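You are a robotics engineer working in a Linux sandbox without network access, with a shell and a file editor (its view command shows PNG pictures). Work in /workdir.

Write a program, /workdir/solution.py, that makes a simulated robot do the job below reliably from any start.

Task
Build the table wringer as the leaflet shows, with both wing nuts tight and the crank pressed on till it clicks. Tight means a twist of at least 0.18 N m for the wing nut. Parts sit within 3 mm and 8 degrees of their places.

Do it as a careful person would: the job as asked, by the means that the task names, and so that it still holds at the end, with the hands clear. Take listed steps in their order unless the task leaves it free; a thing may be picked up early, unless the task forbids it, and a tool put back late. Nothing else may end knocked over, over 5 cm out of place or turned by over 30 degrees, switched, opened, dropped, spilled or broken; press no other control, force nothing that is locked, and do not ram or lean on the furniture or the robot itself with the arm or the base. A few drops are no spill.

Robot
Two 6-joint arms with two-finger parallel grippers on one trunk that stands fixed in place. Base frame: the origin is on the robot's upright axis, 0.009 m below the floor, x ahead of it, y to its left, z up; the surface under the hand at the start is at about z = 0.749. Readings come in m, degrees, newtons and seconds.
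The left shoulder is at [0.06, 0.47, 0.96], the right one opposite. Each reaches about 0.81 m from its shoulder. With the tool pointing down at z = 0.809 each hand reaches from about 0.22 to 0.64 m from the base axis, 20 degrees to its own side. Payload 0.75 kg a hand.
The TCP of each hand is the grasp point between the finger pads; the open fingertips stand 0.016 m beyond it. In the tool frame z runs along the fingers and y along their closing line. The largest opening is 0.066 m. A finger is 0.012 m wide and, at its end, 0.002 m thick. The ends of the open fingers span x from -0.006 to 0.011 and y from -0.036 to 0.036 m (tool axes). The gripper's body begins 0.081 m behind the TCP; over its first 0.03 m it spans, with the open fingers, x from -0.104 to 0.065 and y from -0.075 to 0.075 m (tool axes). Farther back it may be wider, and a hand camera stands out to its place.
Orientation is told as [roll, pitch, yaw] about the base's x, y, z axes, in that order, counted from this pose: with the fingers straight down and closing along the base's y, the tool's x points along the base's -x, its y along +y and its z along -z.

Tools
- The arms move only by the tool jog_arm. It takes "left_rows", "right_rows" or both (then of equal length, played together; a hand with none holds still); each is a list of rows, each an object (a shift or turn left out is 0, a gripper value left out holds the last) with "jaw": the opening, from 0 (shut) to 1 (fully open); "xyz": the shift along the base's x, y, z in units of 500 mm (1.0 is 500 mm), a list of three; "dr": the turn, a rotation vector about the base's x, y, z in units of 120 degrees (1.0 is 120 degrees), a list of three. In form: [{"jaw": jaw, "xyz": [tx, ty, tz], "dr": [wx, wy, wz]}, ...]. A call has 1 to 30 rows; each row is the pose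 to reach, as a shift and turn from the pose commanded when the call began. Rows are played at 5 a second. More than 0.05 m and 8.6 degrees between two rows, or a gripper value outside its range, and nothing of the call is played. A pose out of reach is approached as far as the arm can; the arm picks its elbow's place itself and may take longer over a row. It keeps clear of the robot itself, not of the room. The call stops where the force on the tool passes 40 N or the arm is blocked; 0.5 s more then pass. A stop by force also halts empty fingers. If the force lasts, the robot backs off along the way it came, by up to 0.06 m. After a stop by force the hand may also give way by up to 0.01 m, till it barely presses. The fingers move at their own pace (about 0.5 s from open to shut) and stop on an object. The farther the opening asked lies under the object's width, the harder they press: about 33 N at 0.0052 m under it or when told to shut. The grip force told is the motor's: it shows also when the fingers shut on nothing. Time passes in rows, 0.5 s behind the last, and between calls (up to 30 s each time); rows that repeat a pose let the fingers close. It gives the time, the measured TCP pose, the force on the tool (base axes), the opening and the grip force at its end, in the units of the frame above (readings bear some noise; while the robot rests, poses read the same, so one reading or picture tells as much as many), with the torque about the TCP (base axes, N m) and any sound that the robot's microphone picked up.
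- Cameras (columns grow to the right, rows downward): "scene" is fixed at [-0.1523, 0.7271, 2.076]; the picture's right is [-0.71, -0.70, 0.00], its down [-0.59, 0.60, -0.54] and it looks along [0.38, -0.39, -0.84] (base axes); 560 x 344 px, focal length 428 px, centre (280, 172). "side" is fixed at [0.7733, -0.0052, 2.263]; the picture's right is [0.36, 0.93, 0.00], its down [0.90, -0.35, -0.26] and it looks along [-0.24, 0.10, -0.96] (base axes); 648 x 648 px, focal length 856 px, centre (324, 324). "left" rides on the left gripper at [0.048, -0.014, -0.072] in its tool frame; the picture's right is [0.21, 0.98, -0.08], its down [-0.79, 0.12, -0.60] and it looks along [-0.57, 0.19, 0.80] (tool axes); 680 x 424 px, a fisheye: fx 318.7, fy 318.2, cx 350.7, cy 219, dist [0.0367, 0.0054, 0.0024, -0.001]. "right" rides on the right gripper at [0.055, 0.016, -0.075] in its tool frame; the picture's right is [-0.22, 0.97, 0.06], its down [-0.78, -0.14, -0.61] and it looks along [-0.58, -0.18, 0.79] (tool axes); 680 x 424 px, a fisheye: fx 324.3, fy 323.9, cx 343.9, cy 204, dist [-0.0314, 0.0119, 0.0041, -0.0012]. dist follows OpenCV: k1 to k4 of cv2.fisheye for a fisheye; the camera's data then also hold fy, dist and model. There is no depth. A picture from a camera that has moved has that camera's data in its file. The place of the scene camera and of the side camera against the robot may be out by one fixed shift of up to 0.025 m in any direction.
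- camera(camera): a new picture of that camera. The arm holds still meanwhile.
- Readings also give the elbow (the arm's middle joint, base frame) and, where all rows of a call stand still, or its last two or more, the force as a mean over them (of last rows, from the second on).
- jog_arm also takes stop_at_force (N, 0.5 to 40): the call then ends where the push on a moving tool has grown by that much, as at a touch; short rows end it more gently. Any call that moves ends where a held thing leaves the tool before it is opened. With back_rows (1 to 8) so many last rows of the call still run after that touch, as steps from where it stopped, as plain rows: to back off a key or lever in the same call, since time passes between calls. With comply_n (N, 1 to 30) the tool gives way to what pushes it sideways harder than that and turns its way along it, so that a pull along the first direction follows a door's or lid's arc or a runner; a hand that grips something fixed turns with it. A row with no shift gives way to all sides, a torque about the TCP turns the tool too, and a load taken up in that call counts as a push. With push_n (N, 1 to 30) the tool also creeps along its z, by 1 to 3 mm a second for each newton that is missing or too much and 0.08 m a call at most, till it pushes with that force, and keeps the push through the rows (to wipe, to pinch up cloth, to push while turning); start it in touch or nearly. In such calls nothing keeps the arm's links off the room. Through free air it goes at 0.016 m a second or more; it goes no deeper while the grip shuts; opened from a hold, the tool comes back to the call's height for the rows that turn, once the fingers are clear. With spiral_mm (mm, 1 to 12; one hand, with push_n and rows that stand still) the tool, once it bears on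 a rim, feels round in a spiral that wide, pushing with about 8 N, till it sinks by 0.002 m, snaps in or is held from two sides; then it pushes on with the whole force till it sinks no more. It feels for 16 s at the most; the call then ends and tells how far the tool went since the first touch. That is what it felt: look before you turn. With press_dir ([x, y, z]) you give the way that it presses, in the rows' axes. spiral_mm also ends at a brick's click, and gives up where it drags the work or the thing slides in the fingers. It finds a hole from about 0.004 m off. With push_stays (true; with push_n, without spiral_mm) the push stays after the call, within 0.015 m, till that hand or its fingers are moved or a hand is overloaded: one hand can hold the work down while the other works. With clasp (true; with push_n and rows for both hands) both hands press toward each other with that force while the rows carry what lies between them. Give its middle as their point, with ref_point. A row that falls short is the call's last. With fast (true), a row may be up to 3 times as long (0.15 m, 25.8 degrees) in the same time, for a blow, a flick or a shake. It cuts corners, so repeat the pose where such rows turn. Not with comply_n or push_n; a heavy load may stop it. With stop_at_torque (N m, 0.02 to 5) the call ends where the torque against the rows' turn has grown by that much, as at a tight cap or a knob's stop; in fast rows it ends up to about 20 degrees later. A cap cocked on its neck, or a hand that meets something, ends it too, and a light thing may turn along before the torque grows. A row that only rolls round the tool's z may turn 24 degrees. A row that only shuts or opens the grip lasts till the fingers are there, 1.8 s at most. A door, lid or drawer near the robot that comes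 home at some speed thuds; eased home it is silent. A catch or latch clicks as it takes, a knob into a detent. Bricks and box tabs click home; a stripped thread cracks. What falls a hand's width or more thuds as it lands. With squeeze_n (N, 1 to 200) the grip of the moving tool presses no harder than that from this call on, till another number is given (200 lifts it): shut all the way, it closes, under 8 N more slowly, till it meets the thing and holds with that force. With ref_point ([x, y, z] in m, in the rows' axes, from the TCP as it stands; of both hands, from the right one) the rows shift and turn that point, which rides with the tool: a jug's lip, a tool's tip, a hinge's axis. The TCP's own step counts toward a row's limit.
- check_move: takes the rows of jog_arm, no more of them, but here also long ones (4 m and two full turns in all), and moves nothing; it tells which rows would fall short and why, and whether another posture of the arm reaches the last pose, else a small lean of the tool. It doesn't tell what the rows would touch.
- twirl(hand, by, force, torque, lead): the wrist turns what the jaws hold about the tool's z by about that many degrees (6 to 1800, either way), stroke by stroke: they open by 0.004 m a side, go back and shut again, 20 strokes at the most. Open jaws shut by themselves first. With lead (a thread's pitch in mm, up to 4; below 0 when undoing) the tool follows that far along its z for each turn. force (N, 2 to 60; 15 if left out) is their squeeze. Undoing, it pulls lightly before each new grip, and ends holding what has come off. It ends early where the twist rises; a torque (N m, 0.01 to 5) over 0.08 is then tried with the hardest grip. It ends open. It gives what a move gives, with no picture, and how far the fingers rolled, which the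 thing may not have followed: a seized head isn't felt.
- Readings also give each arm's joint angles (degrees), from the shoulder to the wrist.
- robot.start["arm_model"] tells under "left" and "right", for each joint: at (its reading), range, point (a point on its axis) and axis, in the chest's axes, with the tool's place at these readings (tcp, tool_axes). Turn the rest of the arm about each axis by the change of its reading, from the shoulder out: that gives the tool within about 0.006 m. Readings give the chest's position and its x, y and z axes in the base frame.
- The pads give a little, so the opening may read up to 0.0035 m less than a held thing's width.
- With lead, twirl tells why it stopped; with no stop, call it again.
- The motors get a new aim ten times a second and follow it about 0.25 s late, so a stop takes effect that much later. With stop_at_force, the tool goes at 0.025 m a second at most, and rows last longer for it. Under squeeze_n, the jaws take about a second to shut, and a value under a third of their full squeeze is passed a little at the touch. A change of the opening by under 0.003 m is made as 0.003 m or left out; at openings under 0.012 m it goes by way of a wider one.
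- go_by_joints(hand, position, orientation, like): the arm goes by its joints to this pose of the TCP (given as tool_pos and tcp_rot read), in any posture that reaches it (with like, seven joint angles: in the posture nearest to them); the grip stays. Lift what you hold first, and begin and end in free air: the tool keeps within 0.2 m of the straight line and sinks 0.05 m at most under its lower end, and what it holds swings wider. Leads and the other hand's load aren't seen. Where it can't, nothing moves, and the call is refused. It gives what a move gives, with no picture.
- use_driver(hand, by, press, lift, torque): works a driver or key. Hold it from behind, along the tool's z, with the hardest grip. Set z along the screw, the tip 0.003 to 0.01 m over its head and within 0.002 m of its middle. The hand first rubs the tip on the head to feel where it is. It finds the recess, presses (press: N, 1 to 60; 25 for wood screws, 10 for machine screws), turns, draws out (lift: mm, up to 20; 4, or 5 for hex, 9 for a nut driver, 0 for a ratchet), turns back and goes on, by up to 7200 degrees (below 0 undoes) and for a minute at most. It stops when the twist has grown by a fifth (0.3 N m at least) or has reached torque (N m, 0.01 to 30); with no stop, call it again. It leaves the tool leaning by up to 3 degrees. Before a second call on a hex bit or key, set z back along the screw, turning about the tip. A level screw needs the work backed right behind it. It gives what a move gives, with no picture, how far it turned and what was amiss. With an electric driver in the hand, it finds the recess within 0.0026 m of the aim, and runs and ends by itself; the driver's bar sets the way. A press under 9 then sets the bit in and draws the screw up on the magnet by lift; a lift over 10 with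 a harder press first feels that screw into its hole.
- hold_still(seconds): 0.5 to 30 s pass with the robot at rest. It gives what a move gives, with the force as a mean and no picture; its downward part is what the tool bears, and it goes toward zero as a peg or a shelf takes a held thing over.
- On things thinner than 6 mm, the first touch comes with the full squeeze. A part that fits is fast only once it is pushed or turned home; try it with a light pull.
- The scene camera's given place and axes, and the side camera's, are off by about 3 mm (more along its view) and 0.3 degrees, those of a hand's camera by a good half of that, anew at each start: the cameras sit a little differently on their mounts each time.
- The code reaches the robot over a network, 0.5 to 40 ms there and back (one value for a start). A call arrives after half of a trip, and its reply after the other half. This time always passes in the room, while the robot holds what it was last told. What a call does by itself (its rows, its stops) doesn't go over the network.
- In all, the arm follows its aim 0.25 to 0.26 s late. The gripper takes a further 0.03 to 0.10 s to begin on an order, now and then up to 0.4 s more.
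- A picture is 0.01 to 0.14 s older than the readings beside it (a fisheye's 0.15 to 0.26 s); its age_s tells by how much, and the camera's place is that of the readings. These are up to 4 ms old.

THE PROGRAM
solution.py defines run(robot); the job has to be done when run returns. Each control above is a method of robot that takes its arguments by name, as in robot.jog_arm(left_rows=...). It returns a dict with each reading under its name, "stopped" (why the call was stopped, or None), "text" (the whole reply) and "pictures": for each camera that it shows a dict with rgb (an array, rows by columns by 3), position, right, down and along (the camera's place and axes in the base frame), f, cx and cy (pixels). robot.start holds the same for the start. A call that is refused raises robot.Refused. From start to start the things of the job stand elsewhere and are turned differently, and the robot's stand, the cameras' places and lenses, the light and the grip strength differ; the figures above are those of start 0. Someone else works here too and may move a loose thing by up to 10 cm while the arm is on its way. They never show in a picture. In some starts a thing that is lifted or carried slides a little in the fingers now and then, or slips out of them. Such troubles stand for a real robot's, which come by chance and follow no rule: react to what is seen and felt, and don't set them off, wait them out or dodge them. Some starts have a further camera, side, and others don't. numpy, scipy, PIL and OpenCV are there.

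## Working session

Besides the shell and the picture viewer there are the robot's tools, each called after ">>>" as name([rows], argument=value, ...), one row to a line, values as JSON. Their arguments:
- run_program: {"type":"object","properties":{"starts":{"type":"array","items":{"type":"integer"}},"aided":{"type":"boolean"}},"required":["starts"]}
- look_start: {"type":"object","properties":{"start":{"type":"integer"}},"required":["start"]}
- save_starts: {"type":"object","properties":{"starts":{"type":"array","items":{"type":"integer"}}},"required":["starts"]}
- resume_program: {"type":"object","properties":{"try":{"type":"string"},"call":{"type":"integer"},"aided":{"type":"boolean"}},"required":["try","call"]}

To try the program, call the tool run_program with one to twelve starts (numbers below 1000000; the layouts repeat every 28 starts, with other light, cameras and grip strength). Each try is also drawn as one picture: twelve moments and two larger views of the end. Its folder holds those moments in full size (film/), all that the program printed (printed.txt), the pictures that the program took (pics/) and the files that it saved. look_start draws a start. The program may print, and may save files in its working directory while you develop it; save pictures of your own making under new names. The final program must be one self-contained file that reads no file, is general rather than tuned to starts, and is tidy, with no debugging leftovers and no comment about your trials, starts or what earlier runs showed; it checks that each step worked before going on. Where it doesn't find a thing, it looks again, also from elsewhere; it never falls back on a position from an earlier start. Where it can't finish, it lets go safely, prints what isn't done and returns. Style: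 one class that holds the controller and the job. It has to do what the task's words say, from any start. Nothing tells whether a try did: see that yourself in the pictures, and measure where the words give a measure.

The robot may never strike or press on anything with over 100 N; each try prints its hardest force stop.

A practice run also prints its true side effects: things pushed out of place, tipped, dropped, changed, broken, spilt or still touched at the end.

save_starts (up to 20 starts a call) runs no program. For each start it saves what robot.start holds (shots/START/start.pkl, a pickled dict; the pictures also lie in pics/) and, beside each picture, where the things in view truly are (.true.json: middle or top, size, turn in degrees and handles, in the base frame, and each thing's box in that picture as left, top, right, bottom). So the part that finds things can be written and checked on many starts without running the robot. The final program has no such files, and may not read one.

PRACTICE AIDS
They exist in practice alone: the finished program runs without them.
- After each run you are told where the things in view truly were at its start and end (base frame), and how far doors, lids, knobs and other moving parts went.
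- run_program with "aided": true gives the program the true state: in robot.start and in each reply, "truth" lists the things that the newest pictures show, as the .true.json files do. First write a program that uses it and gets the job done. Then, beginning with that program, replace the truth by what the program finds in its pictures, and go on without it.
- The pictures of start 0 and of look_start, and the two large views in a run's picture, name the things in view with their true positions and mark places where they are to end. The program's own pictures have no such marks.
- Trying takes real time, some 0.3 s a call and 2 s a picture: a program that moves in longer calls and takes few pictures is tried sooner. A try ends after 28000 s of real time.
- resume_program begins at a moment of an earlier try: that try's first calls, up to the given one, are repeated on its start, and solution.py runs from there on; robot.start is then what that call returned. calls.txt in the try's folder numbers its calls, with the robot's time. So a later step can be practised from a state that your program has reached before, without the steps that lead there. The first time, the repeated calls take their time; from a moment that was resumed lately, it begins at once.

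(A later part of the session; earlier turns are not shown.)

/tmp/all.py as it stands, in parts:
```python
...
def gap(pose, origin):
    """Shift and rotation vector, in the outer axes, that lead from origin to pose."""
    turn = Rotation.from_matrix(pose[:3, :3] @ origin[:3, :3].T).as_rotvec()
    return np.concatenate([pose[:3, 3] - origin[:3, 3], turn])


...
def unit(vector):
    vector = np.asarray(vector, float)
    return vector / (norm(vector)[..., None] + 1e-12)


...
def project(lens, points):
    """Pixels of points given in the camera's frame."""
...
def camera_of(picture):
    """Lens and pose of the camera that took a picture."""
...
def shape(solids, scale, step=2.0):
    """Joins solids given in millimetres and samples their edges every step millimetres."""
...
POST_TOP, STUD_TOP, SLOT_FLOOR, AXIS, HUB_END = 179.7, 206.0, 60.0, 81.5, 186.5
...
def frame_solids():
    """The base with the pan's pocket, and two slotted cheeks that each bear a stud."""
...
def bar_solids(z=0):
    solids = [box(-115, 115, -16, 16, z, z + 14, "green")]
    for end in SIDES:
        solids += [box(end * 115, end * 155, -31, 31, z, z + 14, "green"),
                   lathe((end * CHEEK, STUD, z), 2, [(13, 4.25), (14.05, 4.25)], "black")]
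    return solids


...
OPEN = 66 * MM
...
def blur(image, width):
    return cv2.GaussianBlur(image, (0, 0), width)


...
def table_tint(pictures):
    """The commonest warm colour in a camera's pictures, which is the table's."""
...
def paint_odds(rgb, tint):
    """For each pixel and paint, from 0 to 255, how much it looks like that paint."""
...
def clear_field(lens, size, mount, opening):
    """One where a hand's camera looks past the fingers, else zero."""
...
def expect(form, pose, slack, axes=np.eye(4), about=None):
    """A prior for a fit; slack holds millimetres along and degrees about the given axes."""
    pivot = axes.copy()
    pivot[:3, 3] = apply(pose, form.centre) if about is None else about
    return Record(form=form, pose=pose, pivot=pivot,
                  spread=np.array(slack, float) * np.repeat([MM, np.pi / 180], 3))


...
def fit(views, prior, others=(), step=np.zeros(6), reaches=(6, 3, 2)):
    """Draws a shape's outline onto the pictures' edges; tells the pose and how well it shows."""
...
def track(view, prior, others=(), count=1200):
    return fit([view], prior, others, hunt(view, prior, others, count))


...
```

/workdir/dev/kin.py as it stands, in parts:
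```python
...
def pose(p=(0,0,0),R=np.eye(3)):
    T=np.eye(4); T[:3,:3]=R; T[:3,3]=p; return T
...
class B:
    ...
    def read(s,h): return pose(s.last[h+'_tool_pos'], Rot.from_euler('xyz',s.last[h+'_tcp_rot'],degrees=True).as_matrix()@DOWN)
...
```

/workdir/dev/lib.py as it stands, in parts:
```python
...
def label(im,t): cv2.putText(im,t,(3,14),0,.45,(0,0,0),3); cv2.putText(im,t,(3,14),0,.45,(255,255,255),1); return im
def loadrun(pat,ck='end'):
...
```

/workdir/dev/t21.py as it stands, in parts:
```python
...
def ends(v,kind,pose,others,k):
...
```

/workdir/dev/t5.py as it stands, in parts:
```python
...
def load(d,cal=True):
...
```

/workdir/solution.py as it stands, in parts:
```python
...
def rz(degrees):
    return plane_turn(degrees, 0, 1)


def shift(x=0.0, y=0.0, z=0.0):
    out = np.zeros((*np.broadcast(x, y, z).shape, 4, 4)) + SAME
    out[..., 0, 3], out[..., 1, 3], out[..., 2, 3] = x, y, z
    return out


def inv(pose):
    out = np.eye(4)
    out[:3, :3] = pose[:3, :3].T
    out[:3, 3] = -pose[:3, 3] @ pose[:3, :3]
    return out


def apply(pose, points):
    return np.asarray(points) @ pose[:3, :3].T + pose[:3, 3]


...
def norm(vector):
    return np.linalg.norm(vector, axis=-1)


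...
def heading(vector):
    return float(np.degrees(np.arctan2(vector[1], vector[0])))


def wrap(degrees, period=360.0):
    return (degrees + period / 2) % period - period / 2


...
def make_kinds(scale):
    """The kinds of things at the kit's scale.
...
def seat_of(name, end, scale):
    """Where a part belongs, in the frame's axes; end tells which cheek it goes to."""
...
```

>>> run_program(starts=[1007,1008,1009,1010,1011,1012,1013], aided=false)

```text
start 1007: the program ran to its end; ended at 1747 s after 1084 calls; force stops 0; side effects: none; picture: runs/078_start1007/film.png
truly, at the start (base frame, m): green wringer frame middle [0.54, -0.071, 0.844], turned 72.0 degrees; white drip pan middle [0.613, 0.232, 0.751], turned 95.0 degrees; wooden bearing block middle [0.439, -0.545, 0.752], turned -102.0 degrees; wooden bearing block middle [0.639, -0.396, 0.752], turned -83.0 degrees; brass pressure block middle [0.354, -0.271, 0.765], turned 10.0 degrees; brass pressure block middle [0.683, -0.353, 0.765], turned 34.0 degrees; red rubber buffer middle [0.31, -0.341, 0.752], turned 81.0 degrees; red rubber buffer middle [0.32, -0.195, 0.752], turned -102.0 degrees; cream drive roller middle [0.405, -0.023, 0.765], turned -17.0 degrees; grey top roller middle [0.33, -0.003, 0.768], turned -177.0 degrees; green top bar middle [0.56, 0.536, 0.749], turned -172.0 degrees; wing nut middle [0.464, 0.329, 0.749], turned 121.0 degrees; wing nut middle [0.382, 0.206, 0.749], turned 62.0 degrees; green wringer crank middle [0.473, -0.359, 0.755], turned -8.0 degrees; wooden roller rest middle [0.367, -0.001, 0.756], turned -87.0 degrees
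truly, at the end (base frame, m): green wringer frame middle [0.509, 0.301, 0.844], turned 66.0 degrees; white drip pan middle [0.511, 0.301, 0.759], turned 66.0 degrees; wooden bearing block middle [0.564, 0.423, 0.811], turned 66.0 degrees; wooden bearing block middle [0.456, 0.18, 0.811], turned 66.0 degrees; brass pressure block middle [0.456, 0.179, 0.886], turned -114.0 degrees; brass pressure block middle [0.564, 0.423, 0.886], turned 66.0 degrees; red rubber buffer middle [0.457, 0.179, 0.909], turned -114.0 degrees; red rubber buffer middle [0.565, 0.422, 0.909], turned -83.0 degrees; cream drive roller middle [0.515, 0.311, 0.823], turned -24.0 degrees; grey top roller middle [0.509, 0.301, 0.862], turned -24.0 degrees; green top bar middle [0.511, 0.301, 0.927], turned 66.0 degrees; wing nut middle [0.436, 0.188, 0.944], turned -129.0 degrees; wing nut middle [0.544, 0.431, 0.944], turned 176.0 degrees; green wringer crank middle [0.588, 0.483, 0.796], turned 156.0 degrees
Done: finding the parts.
Setback: it has slipped out of the fingers.
Done: placing the frame.
Done: measuring the frame.
Done: pan.
Done: bearing.
Done: bearing.
Done: cream roller.
Done: grey roller.
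Done: brass block.
Done: brass block.
Done: buffer.
Done: buffer.
Done: bar.
Setback: the fingers missed its boss.
Done: wing nut.
Setback: its thread does not catch.
Done: wing nut.
Done: crank.
Done: centring the rollers.
The wringer is built.

start 1008: the program ran to its end; ended at 1460 s after 901 calls; force stops 0; side effects: none; picture: runs/078_start1008/film.png
truly, at the start (base frame, m): green wringer frame middle [0.581, 0.189, 0.851], turned 168.0 degrees; white drip pan middle [0.541, 0.429, 0.758], turned 36.0 degrees; wooden bearing block middle [0.248, -0.233, 0.759], turned 80.0 degrees; wooden bearing block middle [0.466, -0.202, 0.759], turned 179.0 degrees; brass pressure block middle [0.308, -0.094, 0.772], turned -63.0 degrees; brass pressure block middle [0.36, -0.154, 0.772], turned 34.0 degrees; red rubber buffer middle [0.314, 0.35, 0.758], turned 101.0 degrees; red rubber buffer middle [0.427, -0.075, 0.758], turned 125.0 degrees; cream drive roller middle [0.346, 0.115, 0.775], turned -11.0 degrees; grey top roller middle [0.275, 0.13, 0.775], turned 178.0 degrees; green top bar middle [0.425, 0.601, 0.756], turned 13.0 degrees; wing nut middle [0.33, -0.216, 0.756], turned -71.0 degrees; wing nut middle [0.413, 0.302, 0.756], turned 124.0 degrees; green wringer crank middle [0.591, -0.187, 0.762], turned -12.0 degrees; wooden roller rest middle [0.312, 0.128, 0.763], turned -92.0 degrees
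truly, at the end (base frame, m): green wringer frame middle [0.443, 0.409, 0.851], turned 137.0 degrees; white drip pan middle [0.443, 0.409, 0.766], turned -42.0 degrees; wooden bearing block middle [0.345, 0.5, 0.818], turned -43.0 degrees; wooden bearing block middle [0.542, 0.317, 0.818], turned 137.0 degrees; brass pressure block middle [0.344, 0.499, 0.894], turned -43.0 degrees; brass pressure block middle [0.541, 0.317, 0.894], turned -43.0 degrees; red rubber buffer middle [0.344, 0.499, 0.917], turned -162.0 degrees; cream drive roller middle [0.435, 0.417, 0.83], turned -133.0 degrees; grey top roller middle [0.443, 0.409, 0.869], turned -133.0 degrees; green top bar middle [0.442, 0.41, 0.935], turned 137.0 degrees; wing nut middle [0.527, 0.302, 0.952], turned -38.0 degrees; wing nut middle [0.33, 0.485, 0.952], turned -25.0 degrees; green wringer crank middle [0.294, 0.544, 0.803], turned -133.0 degrees
Done: finding the parts.
Done: placing the frame.
Done: measuring the frame.
Done: pan.
Done: bearing.
Setback: it has just moved.
Setback: it is not where it was.
Done: bearing.
Done: cream roller.
Done: grey roller.
Done: brass block.
Done: brass block.
Done: buffer.
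Done: buffer.
Done: bar.
Done: wing nut.
Done: wing nut.
Done: crank.
Done: centring the rollers.
The wringer is built.

start 1009: the program ran to its end; ended at 1648 s after 1011 calls; force stops 0; side effects: none; picture: runs/078_start1009/film.png
truly, at the start (base frame, m): green wringer frame middle [0.621, 0.173, 0.849], turned 155.0 degrees; white drip pan middle [0.482, 0.387, 0.753], turned -11.0 degrees; wooden bearing block middle [0.334, -0.34, 0.754], turned -3.0 degrees; wooden bearing block middle [0.676, 0.407, 0.754], turned 45.0 degrees; brass pressure block middle [0.549, -0.062, 0.767], turned 63.0 degrees; brass pressure block middle [0.357, -0.109, 0.767], turned 26.0 degrees; red rubber buffer middle [0.482, -0.33, 0.754], turned 1.0 degrees; red rubber buffer middle [0.335, -0.292, 0.754], turned 37.0 degrees; cream drive roller middle [0.4, 0.098, 0.767], turned -30.0 degrees; grey top roller middle [0.326, 0.129, 0.77], turned 174.0 degrees; green top bar middle [0.645, 0.535, 0.751], turned 3.0 degrees; wing nut middle [0.507, 0.633, 0.751], turned -102.0 degrees; wing nut middle [0.512, -0.136, 0.751], turned 160.0 degrees; green wringer crank middle [0.49, -0.215, 0.757], turned -12.0 degrees; wooden roller rest middle [0.364, 0.124, 0.758], turned -96.0 degrees
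truly, at the end (base frame, m): green wringer frame middle [0.46, 0.477, 0.849], turned 88.0 degrees; white drip pan middle [0.46, 0.478, 0.761], turned 88.0 degrees; wooden bearing block middle [0.466, 0.614, 0.815], turned 88.0 degrees; wooden bearing block middle [0.455, 0.338, 0.816], turned -92.0 degrees; brass pressure block middle [0.465, 0.614, 0.894], turned 88.0 degrees; brass pressure block middle [0.453, 0.338, 0.894], turned 88.0 degrees; red rubber buffer middle [0.453, 0.338, 0.917], turned -133.0 degrees; red rubber buffer middle [0.465, 0.614, 0.917], turned -159.0 degrees; cream drive roller middle [0.461, 0.488, 0.828], turned 178.0 degrees; grey top roller middle [0.459, 0.476, 0.868], turned -2.0 degrees; green top bar middle [0.461, 0.477, 0.936], turned 87.0 degrees; wing nut middle [0.432, 0.339, 0.954], turned -162.0 degrees; wing nut middle [0.444, 0.616, 0.954], turned -126.0 degrees; green wringer crank middle [0.464, 0.683, 0.8], turned 178.0 degrees
Done: finding the parts.
Done: placing the frame.
Done: measuring the frame.
Done: pan.
Done: bearing.
Done: bearing.
Done: cream roller.
Done: grey roller.
Done: brass block.
Done: brass block.
Done: buffer.
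Done: buffer.
Done: bar.
Setback: it sits askew in the fingers.
Done: wing nut.
Done: wing nut.
Done: crank.
Done: centring the rollers.
The wringer is built.

start 1010: the program ran to its end; ended at 1647 s after 1061 calls; force stops 1, the hardest at 55 N; side effects: none; picture: runs/078_start1010/film.png
truly, at the start (base frame, m): green wringer frame middle [0.457, -0.109, 0.829], turned -76.0 degrees; white drip pan middle [0.577, 0.219, 0.74], turned 19.0 degrees; wooden bearing block middle [0.412, 0.203, 0.741], turned 35.0 degrees; wooden bearing block middle [0.418, -0.541, 0.741], turned 124.0 degrees; brass pressure block middle [0.27, -0.29, 0.753], turned 78.0 degrees; brass pressure block middle [0.28, -0.431, 0.753], turned -32.0 degrees; red rubber buffer middle [0.221, -0.329, 0.741], turned 53.0 degrees; red rubber buffer middle [0.262, -0.345, 0.741], turned 42.0 degrees; cream drive roller middle [0.309, -0.088, 0.756], turned -1.0 degrees; grey top roller middle [0.242, -0.076, 0.756], turned 179.0 degrees; green top bar middle [0.433, 0.426, 0.738], turned 8.0 degrees; wing nut middle [0.196, -0.398, 0.739], turned 93.0 degrees; wing nut middle [0.329, 0.353, 0.739], turned -30.0 degrees; green wringer crank middle [0.44, -0.409, 0.744], turned 16.0 degrees; wooden roller rest middle [0.277, -0.076, 0.745], turned -91.0 degrees
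truly, at the end (base frame, m): green wringer frame middle [0.438, 0.303, 0.829], turned -85.0 degrees; white drip pan middle [0.439, 0.302, 0.748], turned -86.0 degrees; wooden bearing block middle [0.428, 0.429, 0.797], turned 95.0 degrees; wooden bearing block middle [0.448, 0.176, 0.797], turned 95.0 degrees; brass pressure block middle [0.449, 0.176, 0.869], turned 95.0 degrees; brass pressure block middle [0.429, 0.429, 0.869], turned 95.0 degrees; red rubber buffer middle [0.45, 0.176, 0.891], turned -9.0 degrees; red rubber buffer middle [0.429, 0.429, 0.891], turned -15.0 degrees; cream drive roller middle [0.44, 0.292, 0.809], turned 5.0 degrees; grey top roller middle [0.438, 0.304, 0.846], turned 5.0 degrees; green top bar middle [0.438, 0.304, 0.908], turned -85.0 degrees; wing nut middle [0.469, 0.178, 0.924], turned 11.0 degrees; wing nut middle [0.448, 0.431, 0.924], turned -139.0 degrees; green wringer crank middle [0.461, 0.115, 0.784], turned 5.0 degrees
Done: finding the parts.
Setback: it has just moved.
Setback: it has moved.
Done: placing the frame.
Done: measuring the frame.
Done: pan.
Done: bearing.
Done: bearing.
Done: cream roller.
Done: grey roller.
Done: brass block.
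Done: brass block.
Done: buffer.
Done: buffer.
Done: bar.
Setback: it is not where it was.
Done: wing nut.
Done: wing nut.
Done: crank.
Done: centring the rollers.
The wringer is built.

start 1011: the program ran to its end; ended at 7563 s after 3807 calls; force stops 1, the hardest at 64 N; side effects: none; picture: runs/078_start1011/film.png
truly, at the start (base frame, m): green wringer frame middle [0.597, 0.199, 0.856], turned -176.0 degrees; white drip pan middle [0.471, 0.496, 0.755], turned -5.0 degrees; wooden bearing block middle [0.538, -0.102, 0.756], turned 109.0 degrees; wooden bearing block middle [0.282, 0.401, 0.756], turned 38.0 degrees; brass pressure block middle [0.568, -0.025, 0.77], turned -171.0 degrees; brass pressure block middle [0.433, 0.052, 0.77], turned -112.0 degrees; red rubber buffer middle [0.332, -0.26, 0.756], turned 152.0 degrees; red rubber buffer middle [0.504, 0.019, 0.756], turned -168.0 degrees; cream drive roller middle [0.328, 0.163, 0.773], turned -178.0 degrees; grey top roller middle [0.26, 0.179, 0.773], turned -2.0 degrees; green top bar middle [0.489, 0.691, 0.753], turned 173.0 degrees; wing nut middle [0.209, 0.553, 0.753], turned 139.0 degrees; wing nut middle [0.4, -0.257, 0.753], turned 48.0 degrees; green wringer crank middle [0.377, -0.129, 0.759], turned -25.0 degrees; wooden roller rest middle [0.287, 0.175, 0.76], turned -88.0 degrees; wringer leaflet middle [0.734, -0.199, 0.876], turned -89.0 degrees
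truly, at the end (base frame, m): green wringer frame middle [0.474, 0.492, 0.856], turned 81.0 degrees; white drip pan middle [0.475, 0.492, 0.764], turned 81.0 degrees; wooden bearing block middle [0.451, 0.349, 0.82], turned 81.0 degrees; wooden bearing block middle [0.496, 0.635, 0.82], turned 81.0 degrees; brass pressure block middle [0.496, 0.635, 0.903], turned 81.0 degrees; brass pressure block middle [0.451, 0.348, 0.903], turned -99.0 degrees; red rubber buffer middle [0.495, 0.634, 0.927], turned -133.0 degrees; cream drive roller middle [0.475, 0.506, 0.833], turned 171.0 degrees; grey top roller middle [0.475, 0.491, 0.876], turned 171.0 degrees; green top bar middle [0.474, 0.49, 0.947], turned 81.0 degrees; wing nut middle [0.45, 0.405, 0.768], turned 78.0 degrees; wing nut middle [0.474, 0.639, 0.965], turned 64.0 degrees; green wringer crank middle [0.377, -0.129, 0.759], turned -25.0 degrees; wooden roller rest middle [0.287, 0.175, 0.76], turned -88.0 degrees
Done: finding the parts.
Setback: it has slipped out of the fingers.
Done: placing the frame.
Done: measuring the frame.
Setback: it does not sit right.
Done: pan.
Done: bearing.
Done: bearing.
Done: cream roller.
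Done: grey roller.
Done: brass block.
Done: brass block.
Done: buffer.
Done: buffer.
Done: bar.
Setback: it has moved.
Setback: it has slipped out of the fingers.
Setback: it has slipped out of the fingers.
Done: wing nut.
Setback: it is not where it was.
Setback: it has slipped out of the fingers.
Setback: it is nowhere to be seen.
Setback: no hand can get at it.
Setback: it is nowhere to be seen.
Setback: no hand can get at it.
Setback: no hand can get at it.
Setback: it is nowhere to be seen.
Setback: no hand can get at it.
Setback: no hand can get at it.
Setback: no hand can get at it.
Setback: it is nowhere to be seen.
Setback: it is nowhere to be seen.
Setback: no hand can get at it.
Setback: no hand can get at it.
Setback: it is nowhere to be seen.
Setback: it is nowhere to be seen.
Setback: no hand can get at it.
Setback: no hand can get at it.
Setback: it is nowhere to be seen.
Setback: no hand can get at it.
Setback: it is nowhere to be seen.
Setback: no hand can get at it.
Setback: no hand can get at it.
Setback: no hand can get at it.
Setback: it is nowhere to be seen.
Stopped at wing nut: it is nowhere to be seen. Not done: wing nut, crank, centring the rollers

start 1012: the program ran to its end; ended at 1637 s after 1021 calls; force stops 0; side effects: none; picture: runs/078_start1012/film.png
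truly, at the start (base frame, m): green wringer frame middle [0.671, 0.38, 0.838], turned 38.0 degrees; white drip pan middle [0.517, 0.604, 0.74], turned 7.0 degrees; wooden bearing block middle [0.285, 0.605, 0.741], turned -100.0 degrees; wooden bearing block middle [0.224, -0.041, 0.741], turned -157.0 degrees; brass pressure block middle [0.303, 0.091, 0.755], turned -118.0 degrees; brass pressure block middle [0.345, -0.087, 0.755], turned -84.0 degrees; red rubber buffer middle [0.561, -0.171, 0.741], turned -136.0 degrees; red rubber buffer middle [0.57, 0.145, 0.741], turned 105.0 degrees; cream drive roller middle [0.397, 0.303, 0.758], turned -7.0 degrees; grey top roller middle [0.325, 0.324, 0.758], turned 173.0 degrees; green top bar middle [0.414, 0.741, 0.738], turned 7.0 degrees; wing nut middle [0.513, 0.82, 0.739], turned -131.0 degrees; wing nut middle [0.548, 0.064, 0.739], turned -14.0 degrees; green wringer crank middle [0.424, -0.024, 0.744], turned 4.0 degrees; wooden roller rest middle [0.363, 0.32, 0.746], turned -97.0 degrees; wringer leaflet middle [0.748, -0.042, 0.857], turned -101.0 degrees
truly, at the end (base frame, m): green wringer frame middle [0.547, 0.507, 0.838], turned 90.0 degrees; white drip pan middle [0.546, 0.508, 0.749], turned -90.0 degrees; wooden bearing block middle [0.549, 0.647, 0.803], turned 90.0 degrees; wooden bearing block middle [0.546, 0.368, 0.803], turned -90.0 degrees; brass pressure block middle [0.547, 0.368, 0.882], turned -90.0 degrees; brass pressure block middle [0.549, 0.647, 0.882], turned 90.0 degrees; red rubber buffer middle [0.55, 0.647, 0.906], turned -40.0 degrees; red rubber buffer middle [0.547, 0.368, 0.906], turned 135.0 degrees; cream drive roller middle [0.547, 0.518, 0.815], turned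 180.0 degrees; grey top roller middle [0.547, 0.506, 0.856], turned -1.0 degrees; green top bar middle [0.547, 0.507, 0.924], turned 90.0 degrees; wing nut middle [0.524, 0.368, 0.942], turned 3.0 degrees; wing nut middle [0.526, 0.647, 0.942], turned 133.0 degrees; green wringer crank middle [0.544, 0.715, 0.787], turned 180.0 degrees; wooden roller rest middle [0.36, 0.32, 0.746], turned -97.0 degrees; pink conditioner flask middle [0.451, -0.716, 0.802], turned -93.0 degrees
Done: finding the parts.
Setback: it has slipped in the fingers.
Setback: it has slipped in the fingers.
Setback: it has slipped in the fingers.
Setback: it has slipped in the fingers.
Done: placing the frame.
Done: measuring the frame.
Done: pan.
Done: bearing.
Done: bearing.
Done: cream roller.
Done: grey roller.
Done: brass block.
Done: brass block.
Done: buffer.
Done: buffer.
Done: bar.
Done: wing nut.
Done: wing nut.
Done: crank.
Done: centring the rollers.
The wringer is built.

start 1013: the program ran to its end; ended at 1451 s after 920 calls; force stops 2, the hardest at 49 N; side effects: none; picture: runs/078_start1013/film.png
truly, at the start (base frame, m): green wringer frame middle [0.535, 0.222, 0.844], turned -68.0 degrees; white drip pan middle [0.33, 0.407, 0.756], turned -55.0 degrees; wooden bearing block middle [0.564, -0.049, 0.757], turned -104.0 degrees; wooden bearing block middle [0.29, -0.293, 0.757], turned 32.0 degrees; brass pressure block middle [0.389, -0.166, 0.769], turned 34.0 degrees; brass pressure block middle [0.4, 0.099, 0.769], turned -149.0 degrees; red rubber buffer middle [0.4, 0.013, 0.757], turned 76.0 degrees; red rubber buffer middle [0.504, -0.054, 0.757], turned 81.0 degrees; cream drive roller middle [0.342, 0.102, 0.772], turned -1.0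 degrees; grey top roller middle [0.275, 0.115, 0.772], turned 179.0 degrees; green top bar middle [0.576, 0.475, 0.754], turned -157.0 degrees; wing nut middle [0.214, 0.372, 0.754], turned -25.0 degrees; wing nut middle [0.432, 0.166, 0.754], turned 162.0 degrees; green wringer crank middle [0.469, -0.209, 0.76], turned 6.0 degrees; wooden roller rest middle [0.31, 0.114, 0.761], turned -91.0 degrees; wringer leaflet middle [0.75, -0.201, 0.889], turned -86.0 degrees
truly, at the end (base frame, m): green wringer frame middle [0.386, 0.513, 0.844], turned -62.0 degrees; white drip pan middle [0.387, 0.512, 0.763], turned 118.0 degrees; wooden bearing block middle [0.445, 0.403, 0.813], turned 118.0 degrees; wooden bearing block middle [0.326, 0.624, 0.813], turned -62.0 degrees; brass pressure block middle [0.326, 0.624, 0.884], turned 118.0 degrees; brass pressure block middle [0.445, 0.403, 0.884], turned -62.0 degrees; red rubber buffer middle [0.444, 0.403, 0.905], turned 152.0 degrees; red rubber buffer middle [0.325, 0.623, 0.905], turned 22.0 degrees; cream drive roller middle [0.39, 0.503, 0.824], turned -152.0 degrees; grey top roller middle [0.386, 0.514, 0.861], turned -152.0 degrees; green top bar middle [0.387, 0.512, 0.922], turned -62.0 degrees; wing nut middle [0.463, 0.412, 0.938], turned 94.0 degrees; wing nut middle [0.344, 0.633, 0.938], turned -56.0 degrees; green wringer crank middle [0.477, 0.349, 0.798], turned 29.0 degrees
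Done: finding the parts.
Done: placing the frame.
Done: measuring the frame.
Done: pan.
Done: bearing.
Done: bearing.
Done: cream roller.
Done: grey roller.
Done: brass block.
Done: brass block.
Done: buffer.
Done: buffer.
Done: bar.
Setback: it sits askew in the fingers.
Setback: it has moved.
Setback: it sits askew in the fingers.
Done: wing nut.
Setback: its thread does not catch.
Setback: it has moved.
Setback: it is not held as it should be.
Setback: it has moved.
Done: wing nut.
Done: crank.
Done: centring the rollers.
The wringer is built.
```

```bash
cd /workdir/dev; md5sum ../solution.py; cat > chk.py <<'E'
from lib import *
from scipy.optimize import least_squares
# true end states: frame | pan | bearings | brass | buffers | cream | grey | bar | nuts | crank  (x y z yaw, mm/deg)
D={
1000:"470 468 834 -78|472 467 753 102|496 343 802 102,445 591 802 -78|445 591 874 -78,497 343 874 102|497 343 895 0,446 591 895 0|472 458 813 12|470 467 851 12|471 468 912 -78|464 596 929 0,516 348 929 0|518 286 789 12",
1001:"458 381 842 132|459 380 757 131|369 480 809 -48,546 283 809 132|369 479 884 132,546 282 884 -48|546 283 906 0|452 389 821 -138|457 381 860 -138|460 381 924 132|354 465 941 0,531 268 941 0|324 525 794 -138",
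1002:"493 320 840 -102|494 319 755 78|520 449 807 -102,466 189 807 78|466 189 882 -102,520 449 882 -102|520 449 905 0,465 189 905 0|491 307 819 -12|492 319 858 -12|492 319 922 -102|487 185 940 0,541 446 940 0|453 124 791 167",
1003:"464 468 844 144|463 469 755 144|350 551 810 -36,576 385 810 144|349 550 889 -36,577 386 889 144|577 387 913 0,349 550 913 0|455 475 822 -126|463 467 863 -126|464 468 931 144|337 532 949 0,564 367 949 0|294 589 794 -126",
1004:"453 340 854 -94|454 338 761 -94|444 195 818 86,462 483 818 86|445 195 900 -94,463 483 900 86|445 195 924 0,463 483 924 0|451 329 831 176|454 342 873 -3|454 341 943 -94|485 482 962 0,467 194 962 0|441 125 801 -3",
1005:"476 406 838 -101|475 406 756 79|452 280 806 -101,500 532 806 79|451 280 879 -101,499 532 879 -101|452 280 900 0|474 396 817 -11|475 408 855 -11|476 408 918 -101|472 277 934 0,520 529 934 0|442 219 791 -10",
1006:"480 388 857 -84|482 386 766 96|465 529 822 -84,496 245 822 96|496 245 903 -84,464 529 903 96|494 245 927 0,463 529 927 0|481 376 834 -174|481 389 876 -174|479 389 946 -84|487 533 964 0,519 248 964 0|507 176 805 6",
1007:"509 301 844 66|511 301 759 66|564 423 811 66,456 180 811 66|456 179 886 -114,564 423 886 66|457 179 909 0,565 422 909 0|515 311 823 -24|509 301 862 -24|511 301 927 66|436 188 944 0,544 431 944 0|588 483 796 156",
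1008:"443 409 851 137|443 409 766 -42|345 500 818 -43,542 317 818 137|344 499 894 -43,541 317 894 -43|344 499 917 0|435 417 830 -133|443 409 869 -133|442 410 935 137|527 302 952 0,330 485 952 0|294 544 803 -133",
1009:"460 477 849 88|460 478 761 88|466 614 815 88,455 338 816 -92|465 614 894 88,453 338 894 88|453 338 917 0,465 614 917 0|461 488 828 178|459 476 868 -2|461 477 936 87|432 339 954 0,444 616 954 0|464 683 800 178",
1010:"438 303 829 -85|439 302 748 -86|428 429 797 95,448 176 797 95|449 176 869 95,429 429 869 95|450 176 891 0,429 429 891 0|440 292 809 5|438 304 846 5|438 304 908 -85|469 178 924 0,448 431 924 0|461 115 784 5",
1012:"547 507 838 90|546 508 749 -90|549 647 803 90,546 368 803 -90|547 368 882 -90,549 647 882 90|550 647 906 0,547 368 906 0|547 518 815 180|547 506 856 -1|547 507 924 90|524 368 942 0,526 647 942 0|544 715 787 180",
1013:"386 513 844 -62|387 512 763 118|445 403 813 118,326 624 813 -62|326 624 884 118,445 403 884 -62|444 403 905 0,325 623 905 0|390 503 824 -152|386 514 861 -152|387 512 922 -62|463 412 938 0,344 633 938 0|477 349 798 29"}
N=['frame','pan','bearing','brass block','buffer','cream roller','grey roller','bar','wing nut','crank']; K=make_kinds(1.0)
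for s,t in D.items():
    P={n:[np.array(a.split(),float) for a in g.split(',')] for n,g in zip(N,t.split('|'))}
    f=P['frame'][0]; a,b=P['wing nut']; k=norm((a-b)[:2])/270; yaw=f[3]+wrap(heading(a-b)-f[3]+90,180)-0 if 0 else f[3]+((heading(a-b)-f[3]+90)%180-90)
    F=inv(shift(f[0],f[1],f[2]-103*k)@rz(yaw)); out=[]; ang=0
    for n in N[1:-1]:
        e=[]
        for p in P[n]:
            q=apply(F,p[:3]); c=apply(seat_of(n,1 if q[0]>0 or K[n].count==1 else -1,1.0),K[n].form.centre)*1e3*k; e.append(norm(q-c))
            if n not in('buffer','wing nut'): ang=max(ang,abs((p[3]-yaw+45)%90-45))
        out.append('%s %.1f'%(n[:4],max(e)))
    q=apply(F,P['crank'][0][:3]); print(s,'k%.3f'%k,*out,'crank along %.1f radial %.1f'%(q[0]-202.5*k,np.hypot(q[1],q[2]-81.5*k)-27*k),'| yaw %.1f'%ang)
E
python chk.py
```

```text
5950100ac9badc197b5b774191868a12  ../solution.py
1000 k0.938 pan 2.3 bear 1.7 bras 2.4 buff 2.5 crea 1.3 grey 1.1 bar 1.2 wing 0.4 crank along -2.1 radial 1.3 | yaw 0.2
1001 k0.981 pan 1.5 bear 0.9 bras 2.0 buff 1.2 crea 2.0 grey 1.0 bar 2.0 wing 0.7 crank along -2.0 radial 0.6 | yaw 0.9
1002 k0.987 pan 1.7 bear 1.6 bras 2.6 buff 1.5 crea 1.5 grey 1.4 bar 1.6 wing 0.4 crank along 0.1 radial 1.1 | yaw 0.3
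1003 k1.039 pan 2.0 bear 1.6 bras 2.2 buff 1.6 crea 1.2 grey 1.4 bar 0.0 wing 0.8 crank along -1.8 radial -0.3 | yaw 0.0
1004 k1.069 pan 2.2 bear 1.2 bras 2.3 buff 1.6 crea 2.2 grey 2.4 bar 1.5 wing 0.8 crank along -1.1 radial 1.2 | yaw 0.6
1005 k0.950 pan 1.2 bear 0.6 bras 1.8 buff 0.9 crea 1.3 grey 2.3 bar 2.1 wing 0.9 crank along -2.3 radial 1.0 | yaw 0.2
1006 k1.062 pan 3.2 bear 1.8 bras 2.1 buff 2.1 crea 0.8 grey 1.6 bar 1.4 wing 0.9 crank along -1.4 radial 0.7 | yaw 0.4
1007 k0.985 pan 2.1 bear 1.2 bras 2.3 buff 2.1 crea 1.5 grey 0.2 bar 2.1 wing 0.4 crank along -1.0 radial 0.3 | yaw 0.0
1008 k0.996 pan 1.6 bear 0.7 bras 2.2 buff 1.6 crea 0.9 grey 0.4 bar 1.5 wing 0.2 crank along -0.6 radial -0.2 | yaw 0.9
1009 k1.027 pan 1.7 bear 1.5 bras 2.0 buff 1.8 crea 1.8 grey 1.4 bar 1.4 wing 0.9 crank along -2.0 radial -0.4 | yaw 0.5
1010 k0.940 pan 1.6 bear 1.2 bras 2.6 buff 1.6 crea 1.1 grey 1.1 bar 1.0 wing 0.6 crank along -1.1 radial 0.5 | yaw 0.7
1012 k1.033 pan 1.7 bear 1.4 bras 2.5 buff 2.1 crea 1.6 grey 1.5 bar 0.5 wing 1.0 crank along -1.3 radial 1.2 | yaw 0.6
1013 k0.930 pan 1.4 bear 0.8 bras 1.7 buff 1.7 crea 1.3 grey 1.0 bar 1.4 wing 0.4 crank along -0.7 radial 1.0 | yaw 0.3
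```

View /workdir/runs/078_start1011/film.png

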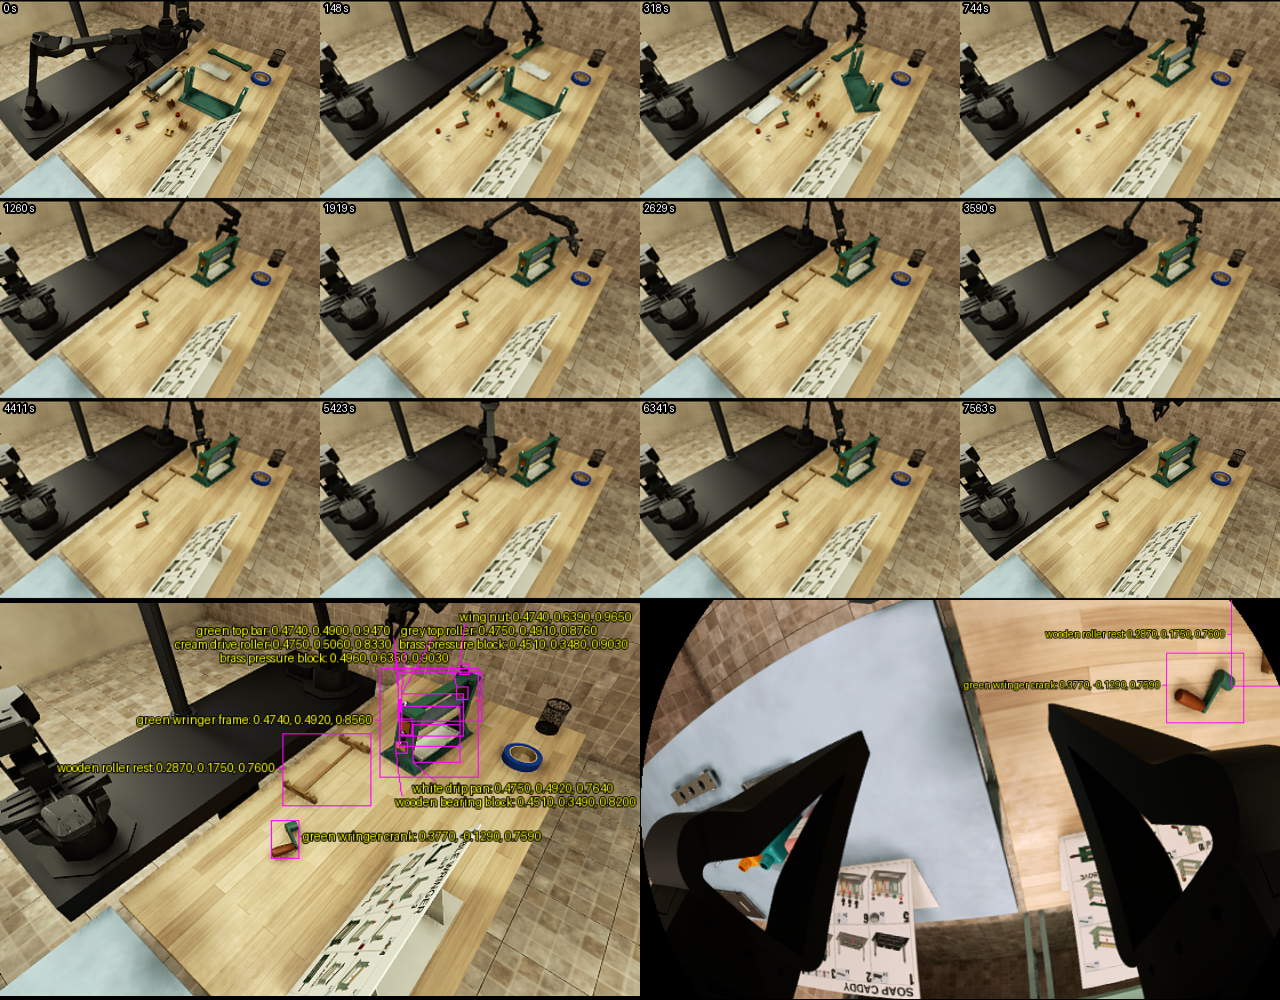

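```bash
cd /workdir/dev; stat -c '%z %n' ../runs/078_*/film.png | cut -c1-19,36-; cat > chk2.py <<'E'
import io,contextlib
with contextlib.redirect_stdout(io.StringIO()): exec(open('chk.py').read())
R=[]
for s,t in D.items():
    P={n:[np.array(a.split(),float) for a in g.split(',')] for n,g in zip(N,t.split('|'))}
    f=P['frame'][0]; a,b=P['wing nut']; k=norm((a-b)[:2])/270
    q=apply(inv(shift(f[0],f[1],f[2]-103*k)@rz(f[3])),P['pan'][0][:3]); R.append((s,k,*q[:2],q[2]-16*k))
for r in R: print('%d k%.2f x %.1f y %.1f z %.1f'%r)
A=[]
for d in sorted(glob.glob('/workdir/runs/0[67]*')):
    if d<'/workdir/runs/066' or not os.path.exists(d+'/views.pkl') or not glob.glob(d+'/ck_bear1*'): continue
    V,seen=pickle.load(open(d+'/views.pkl','rb')); c=pickle.load(open(sorted(glob.glob(d+'/ck_end*'))[-1],'rb')); k=c['scale']
    T=[o for _,x in seen for o in x]; L=lambda n:[o for o in T if n in o['name']][-1]; f,p=L('frame'),L('drip')
    q=apply(inv(shift(*f['centre'][:2],f['centre'][2]-.103*k)@rz(heading(c['frame'].pose[:3,0]))),np.array(p['centre']))*1e3
    A.append((k,q[0],q[1],q[2]-16*k,p['tilt']))
A=np.array(A); print(len(A),'aided: x',np.sort(A[:,1]).round(1),'\ny',np.sort(A[:,2]).round(1),'\nz mean %.2f sd %.2f'%(A[:,3].mean(),A[:,3].std()),'tilt',A[:,4].max(),'\nr',np.sort(np.hypot(A[:,1],A[:,2])).round(1)); print(f,p)
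E
python chk2.py
```

```text
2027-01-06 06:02:53 ../runs/078_start1007/film.png
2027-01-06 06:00:51 ../runs/078_start1008/film.png
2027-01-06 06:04:53 ../runs/078_start1009/film.png
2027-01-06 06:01:13 ../runs/078_start1010/film.png
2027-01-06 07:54:35 ../runs/078_start1011/film.png
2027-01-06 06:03:41 ../runs/078_start1012/film.png
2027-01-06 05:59:23 ../runs/078_start1013/film.png
1000 k0.94 x 1.4 y 1.7 z 0.6
1001 k0.98 x -1.4 y -0.1 z 0.3
1002 k0.99 x 0.8 y 1.2 z 0.9
1003 k1.04 x 1.4 y -0.2 z 1.4
1004 k1.07 x 1.9 y 1.1 z -0.0
1005 k0.95 x 0.2 y -1.0 z 0.7
1006 k1.06 x 2.2 y 1.8 z 1.4
1007 k0.98 x 0.8 y -1.8 z 0.7
1008 k1.00 x -0.0 y 0.0 z 1.6
1009 k1.03 x 1.0 y 0.0 z 1.3
1010 k0.94 x 1.1 y 0.9 z 0.8
1012 k1.03 x 1.0 y 1.0 z 0.9
1013 k0.93 x 1.4 y 0.4 z -0.1
48 aided: x [-1.9 -1.9 -1.5 -1.4 -1.4 -1.4 -1.4 -1.  -1.  -0.7 -0.6 -0.6 -0.4 -0.4 -0.3 -0.3  0.   0.1  0.2  0.3  0.7  0.7  0.8  0.8  0.9  1.   1.   1.   1.   1.   1.   1.1  1.1  1.2  1.2  1.2  1.2  1.3  1.4
  1.4  1.4  1.4  1.5  1.6  1.8  1.9  2.   2. ] 
y [-2.  -2.  -1.7 -1.6 -1.6 -1.4 -1.4 -1.3 -1.2 -1.  -0.7 -0.7 -0.2 -0.2  0.   0.1  0.1  0.1  0.1  0.2  0.4  0.7  0.8  0.8  0.8  0.9  0.9  1.   1.   1.   1.   1.1  1.2  1.2  1.2  1.2  1.3  1.3  1.4
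  1.6  1.7  1.8  1.8  1.8  1.8  2.   2.   2.1] 
z mean 0.46 sd 0.56 tilt 0.0 
r [0.  1.  1.  1.  1.  1.  1.  1.  1.  1.  1.  1.  1.4 1.4 1.4 1.4 1.4 1.4 1.4 1.4 1.4 1.4 1.4 1.4 1.4 1.4 2.  2.  2.  2.  2.  2.  2.  2.  2.  2.2 2.2 2.2 2.2 2.2 2.2 2.2 2.2 2.2 2.2 2.2 2.2 2.8]
{'name': 'green wringer frame', 'centre': [0.495, 0.317, 0.851], 'size': [0.333, 0.146, 0.221], 'yaw': -103.0, 'tilt': 0, 'foot_top_z': [0.741, 0.962]} {'name': 'white drip pan', 'centre': [0.496, 0.316, 0.759], 'size': [0.215, 0.097, 0.019], 'yaw': -103.0, 'tilt': 0, 'foot_top_z': [0.749, 0.769]}
```

```bash
cd /workdir/dev; python - <<'E'
import glob,re,os,cv2,numpy as np
rows=[]
for d in ('077_start1001','077_start1005','078_start1008','077_start1006'):
    F=sorted(glob.glob('/workdir/runs/%s/pics/*left*.png'%d),key=lambda f:[int(a) for a in re.findall(r'\d+',os.path.basename(f))])
    ims=[]
    for f in F[-2:]:
        im=(255*(cv2.imread(f)/255.)**.75).astype(np.uint8); cv2.putText(im,d[-4:]+' '+os.path.basename(f),(5,18),0,.55,(255,255,255),2); ims.append(im[:340])
    rows.append(np.hstack(ims))
cv2.imwrite('/tmp/ends.jpg',np.vstack(rows),[1,90])
E
```

```text
(no output)
```

View /tmp/ends.jpg

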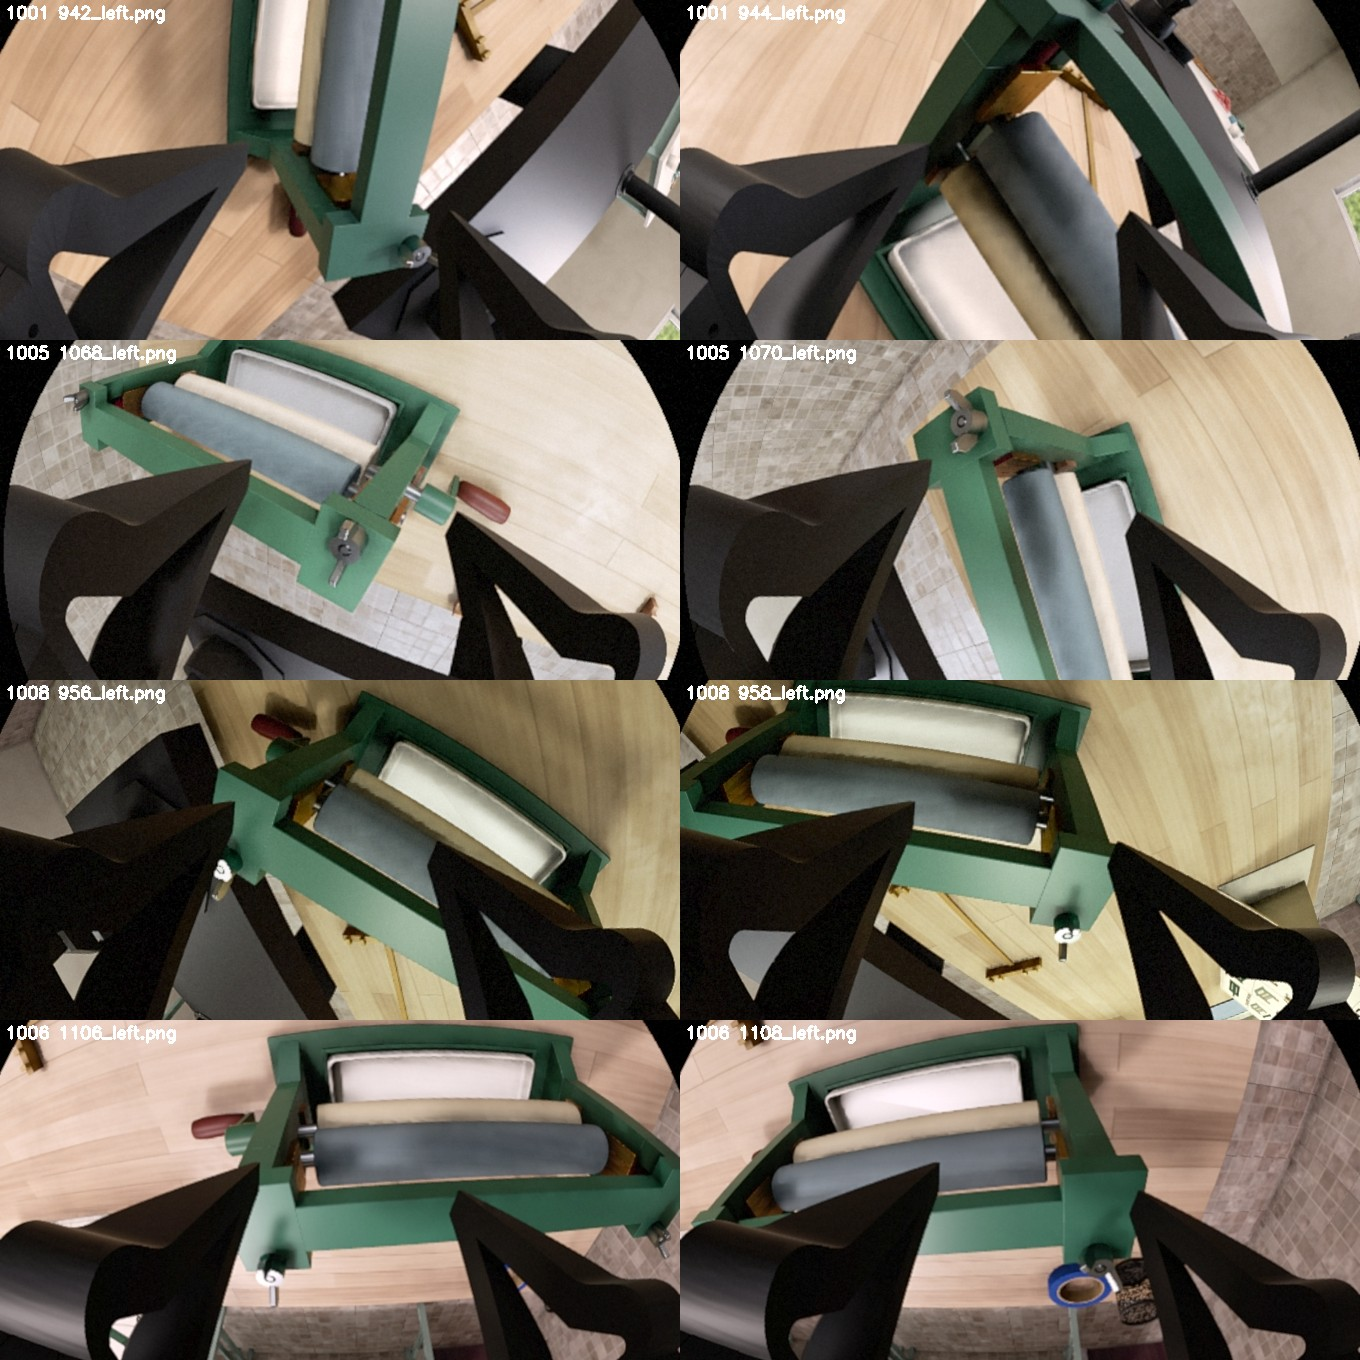

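```bash
cd /workdir/dev; ls ../runs/077_start1006/pics | tail -4; cat ../runs/077_start1006/pics/1106_left.json | head -c 700; echo; sed -n '/^def camera_of/,/^def /p' ../src/*.py | head -16; sed -n '/^def expect/,/^def /p' ../src/e_see.py | head -14
```

```text
997_left.json
997_left.png
999_left.json
999_left.png
{"position": [0.3711, 0.2884, 1.0753], "right": [-0.034, 0.9982, -0.0485], "down": [0.7261, 0.058, 0.6852], "along": [0.6868, -0.0119, -0.7268], "f": 316.3, "cx": 335.7, "cy": 203.9, "fy": 315.9, "dist": [0.0217, 0.0, 0.0067, -0.001], "model": "fisheye", "age_s": 0.234}
def camera_of(picture):
    """Lens and pose of the camera that took a picture."""
    lens = Record(fx=picture["f"], fy=picture.get("fy", picture["f"]), cx=picture["cx"] - 0.5,
                  cy=picture["cy"] - 0.5, dist=picture.get("dist"))
    u, _, vt = np.linalg.svd(np.column_stack([picture[k] for k in ("right", "down", "along")]))
    pose = shift(*picture["position"])
    pose[:3, :3] = u @ vt
    return lens, pose


# ---------------------------------------------------------------- shapes made of convex solids

def solid(corners, paint, lines=(), cones=()):
def expect(form, pose, slack, axes=np.eye(4), about=None):
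    """A prior for a fit; slack holds millimetres along and degrees about the given axes."""
    pivot = axes.copy()
    pivot[:3, 3] = apply(pose, form.centre) if about is None else about
    return Record(form=form, pose=pose, pivot=pivot,
                  spread=np.array(slack, float) * np.repeat([MM, np.pi / 180], 3))


def stepped(prior, step):
```

```bash
cd /workdir/dev; cat > chk3.py <<'E'
from lib import *
import json
J,V,_=loadrun('075_start261','end'); mount=J.arms['left'].mount
def pics(d): return sorted(glob.glob('/workdir/runs/%s/pics/*left*.png'%d),key=lambda f:int(os.path.basename(f).split('_')[0]))
F=pics('077_start1006'); rgb=lambda f:np.ascontiguousarray(cv2.imread(f)[...,::-1])
tint=table_tint([rgb(f) for f in F[1:15]]); k=1.062; K=make_kinds(k); cap=shape(frame_solids()+bar_solids(POST_TOP),k,4)
T=shift(.480,.388,.857-.103*k)@rz(-83.7); out=[]
for f in F[-40:]:
    lens,pose=camera_of(json.load(open(f[:-3]+'json'))); im=rgb(f)
    v=Record(lens=lens,pose=pose,rgb=im,blurred={},mount=mount,light=blur((im/np.float32(255))**2.2,.7),odds=paint_odds(im,tint),clear=clear_field(lens,im.shape[:2],mount,OPEN))
    fr=track(v,expect(cap,T,(10,10,10,3,3,3),pose,pose[:3,3]),[],3000)
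    rol=lambda P:[(K[n].form,P@seat_of(n,1,k)) for n in('cream roller','grey roller')]
    fr=fit([v],expect(cap,fr.pose,(5,5,5,2,2,2)),rol(fr.pose)+[(K['pan'].form,fr.pose@seat_of('pan',1,k))],reaches=(4,3,2))
    if fr.score<.4 or fr.count<200: continue
    seat=fr.pose@seat_of('pan',1,k); p=track(v,expect(K['pan'].form,seat,(4,4,.3,.2,.2,1),fr.pose),[(cap,fr.pose)]+rol(fr.pose),800)
    e=gap(inv(fr.pose)@p.pose,seat_of('pan',1,k))[:2]*1e3
    if p.score>.3 and p.count>60: out.append(e); print(os.path.basename(f),'frame %.2f pan %.2f n%d'%(fr.score,p.score,p.count),e)
m=np.median(out,0); print('median',m,'distance %.1f'%norm(m))
# 1008: views that look side-on at the unlisted buffer
b=np.array([.541,.317,.917]); C=[]
for f in pics('078_start1008')[-330:]:
    lens,pose=camera_of(json.load(open(f[:-3]+'json'))); q=apply(inv(pose),b); px=project(lens,q)
    if q[2]>0 and 150<px[0]<530 and 40<px[1]<200: C.append((unit(pose[:3,3]-b)[2],f,px))
C.sort(key=lambda c:c[0]); ims=[label(cv2.getRectSubPix((255*(cv2.imread(f)/255.)**.6).astype(np.uint8),(300,260),tuple(map(float,px))),os.path.basename(f)) for _,f,px in C[:8:2]]
cv2.imwrite('/tmp/t.jpg',np.hstack(ims))
E
python chk3.py
```

```text
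1106_left.png frame 0.45 pan 0.30 n87 [1.33 5.24]
median [1.33 5.24] distance 5.4
```

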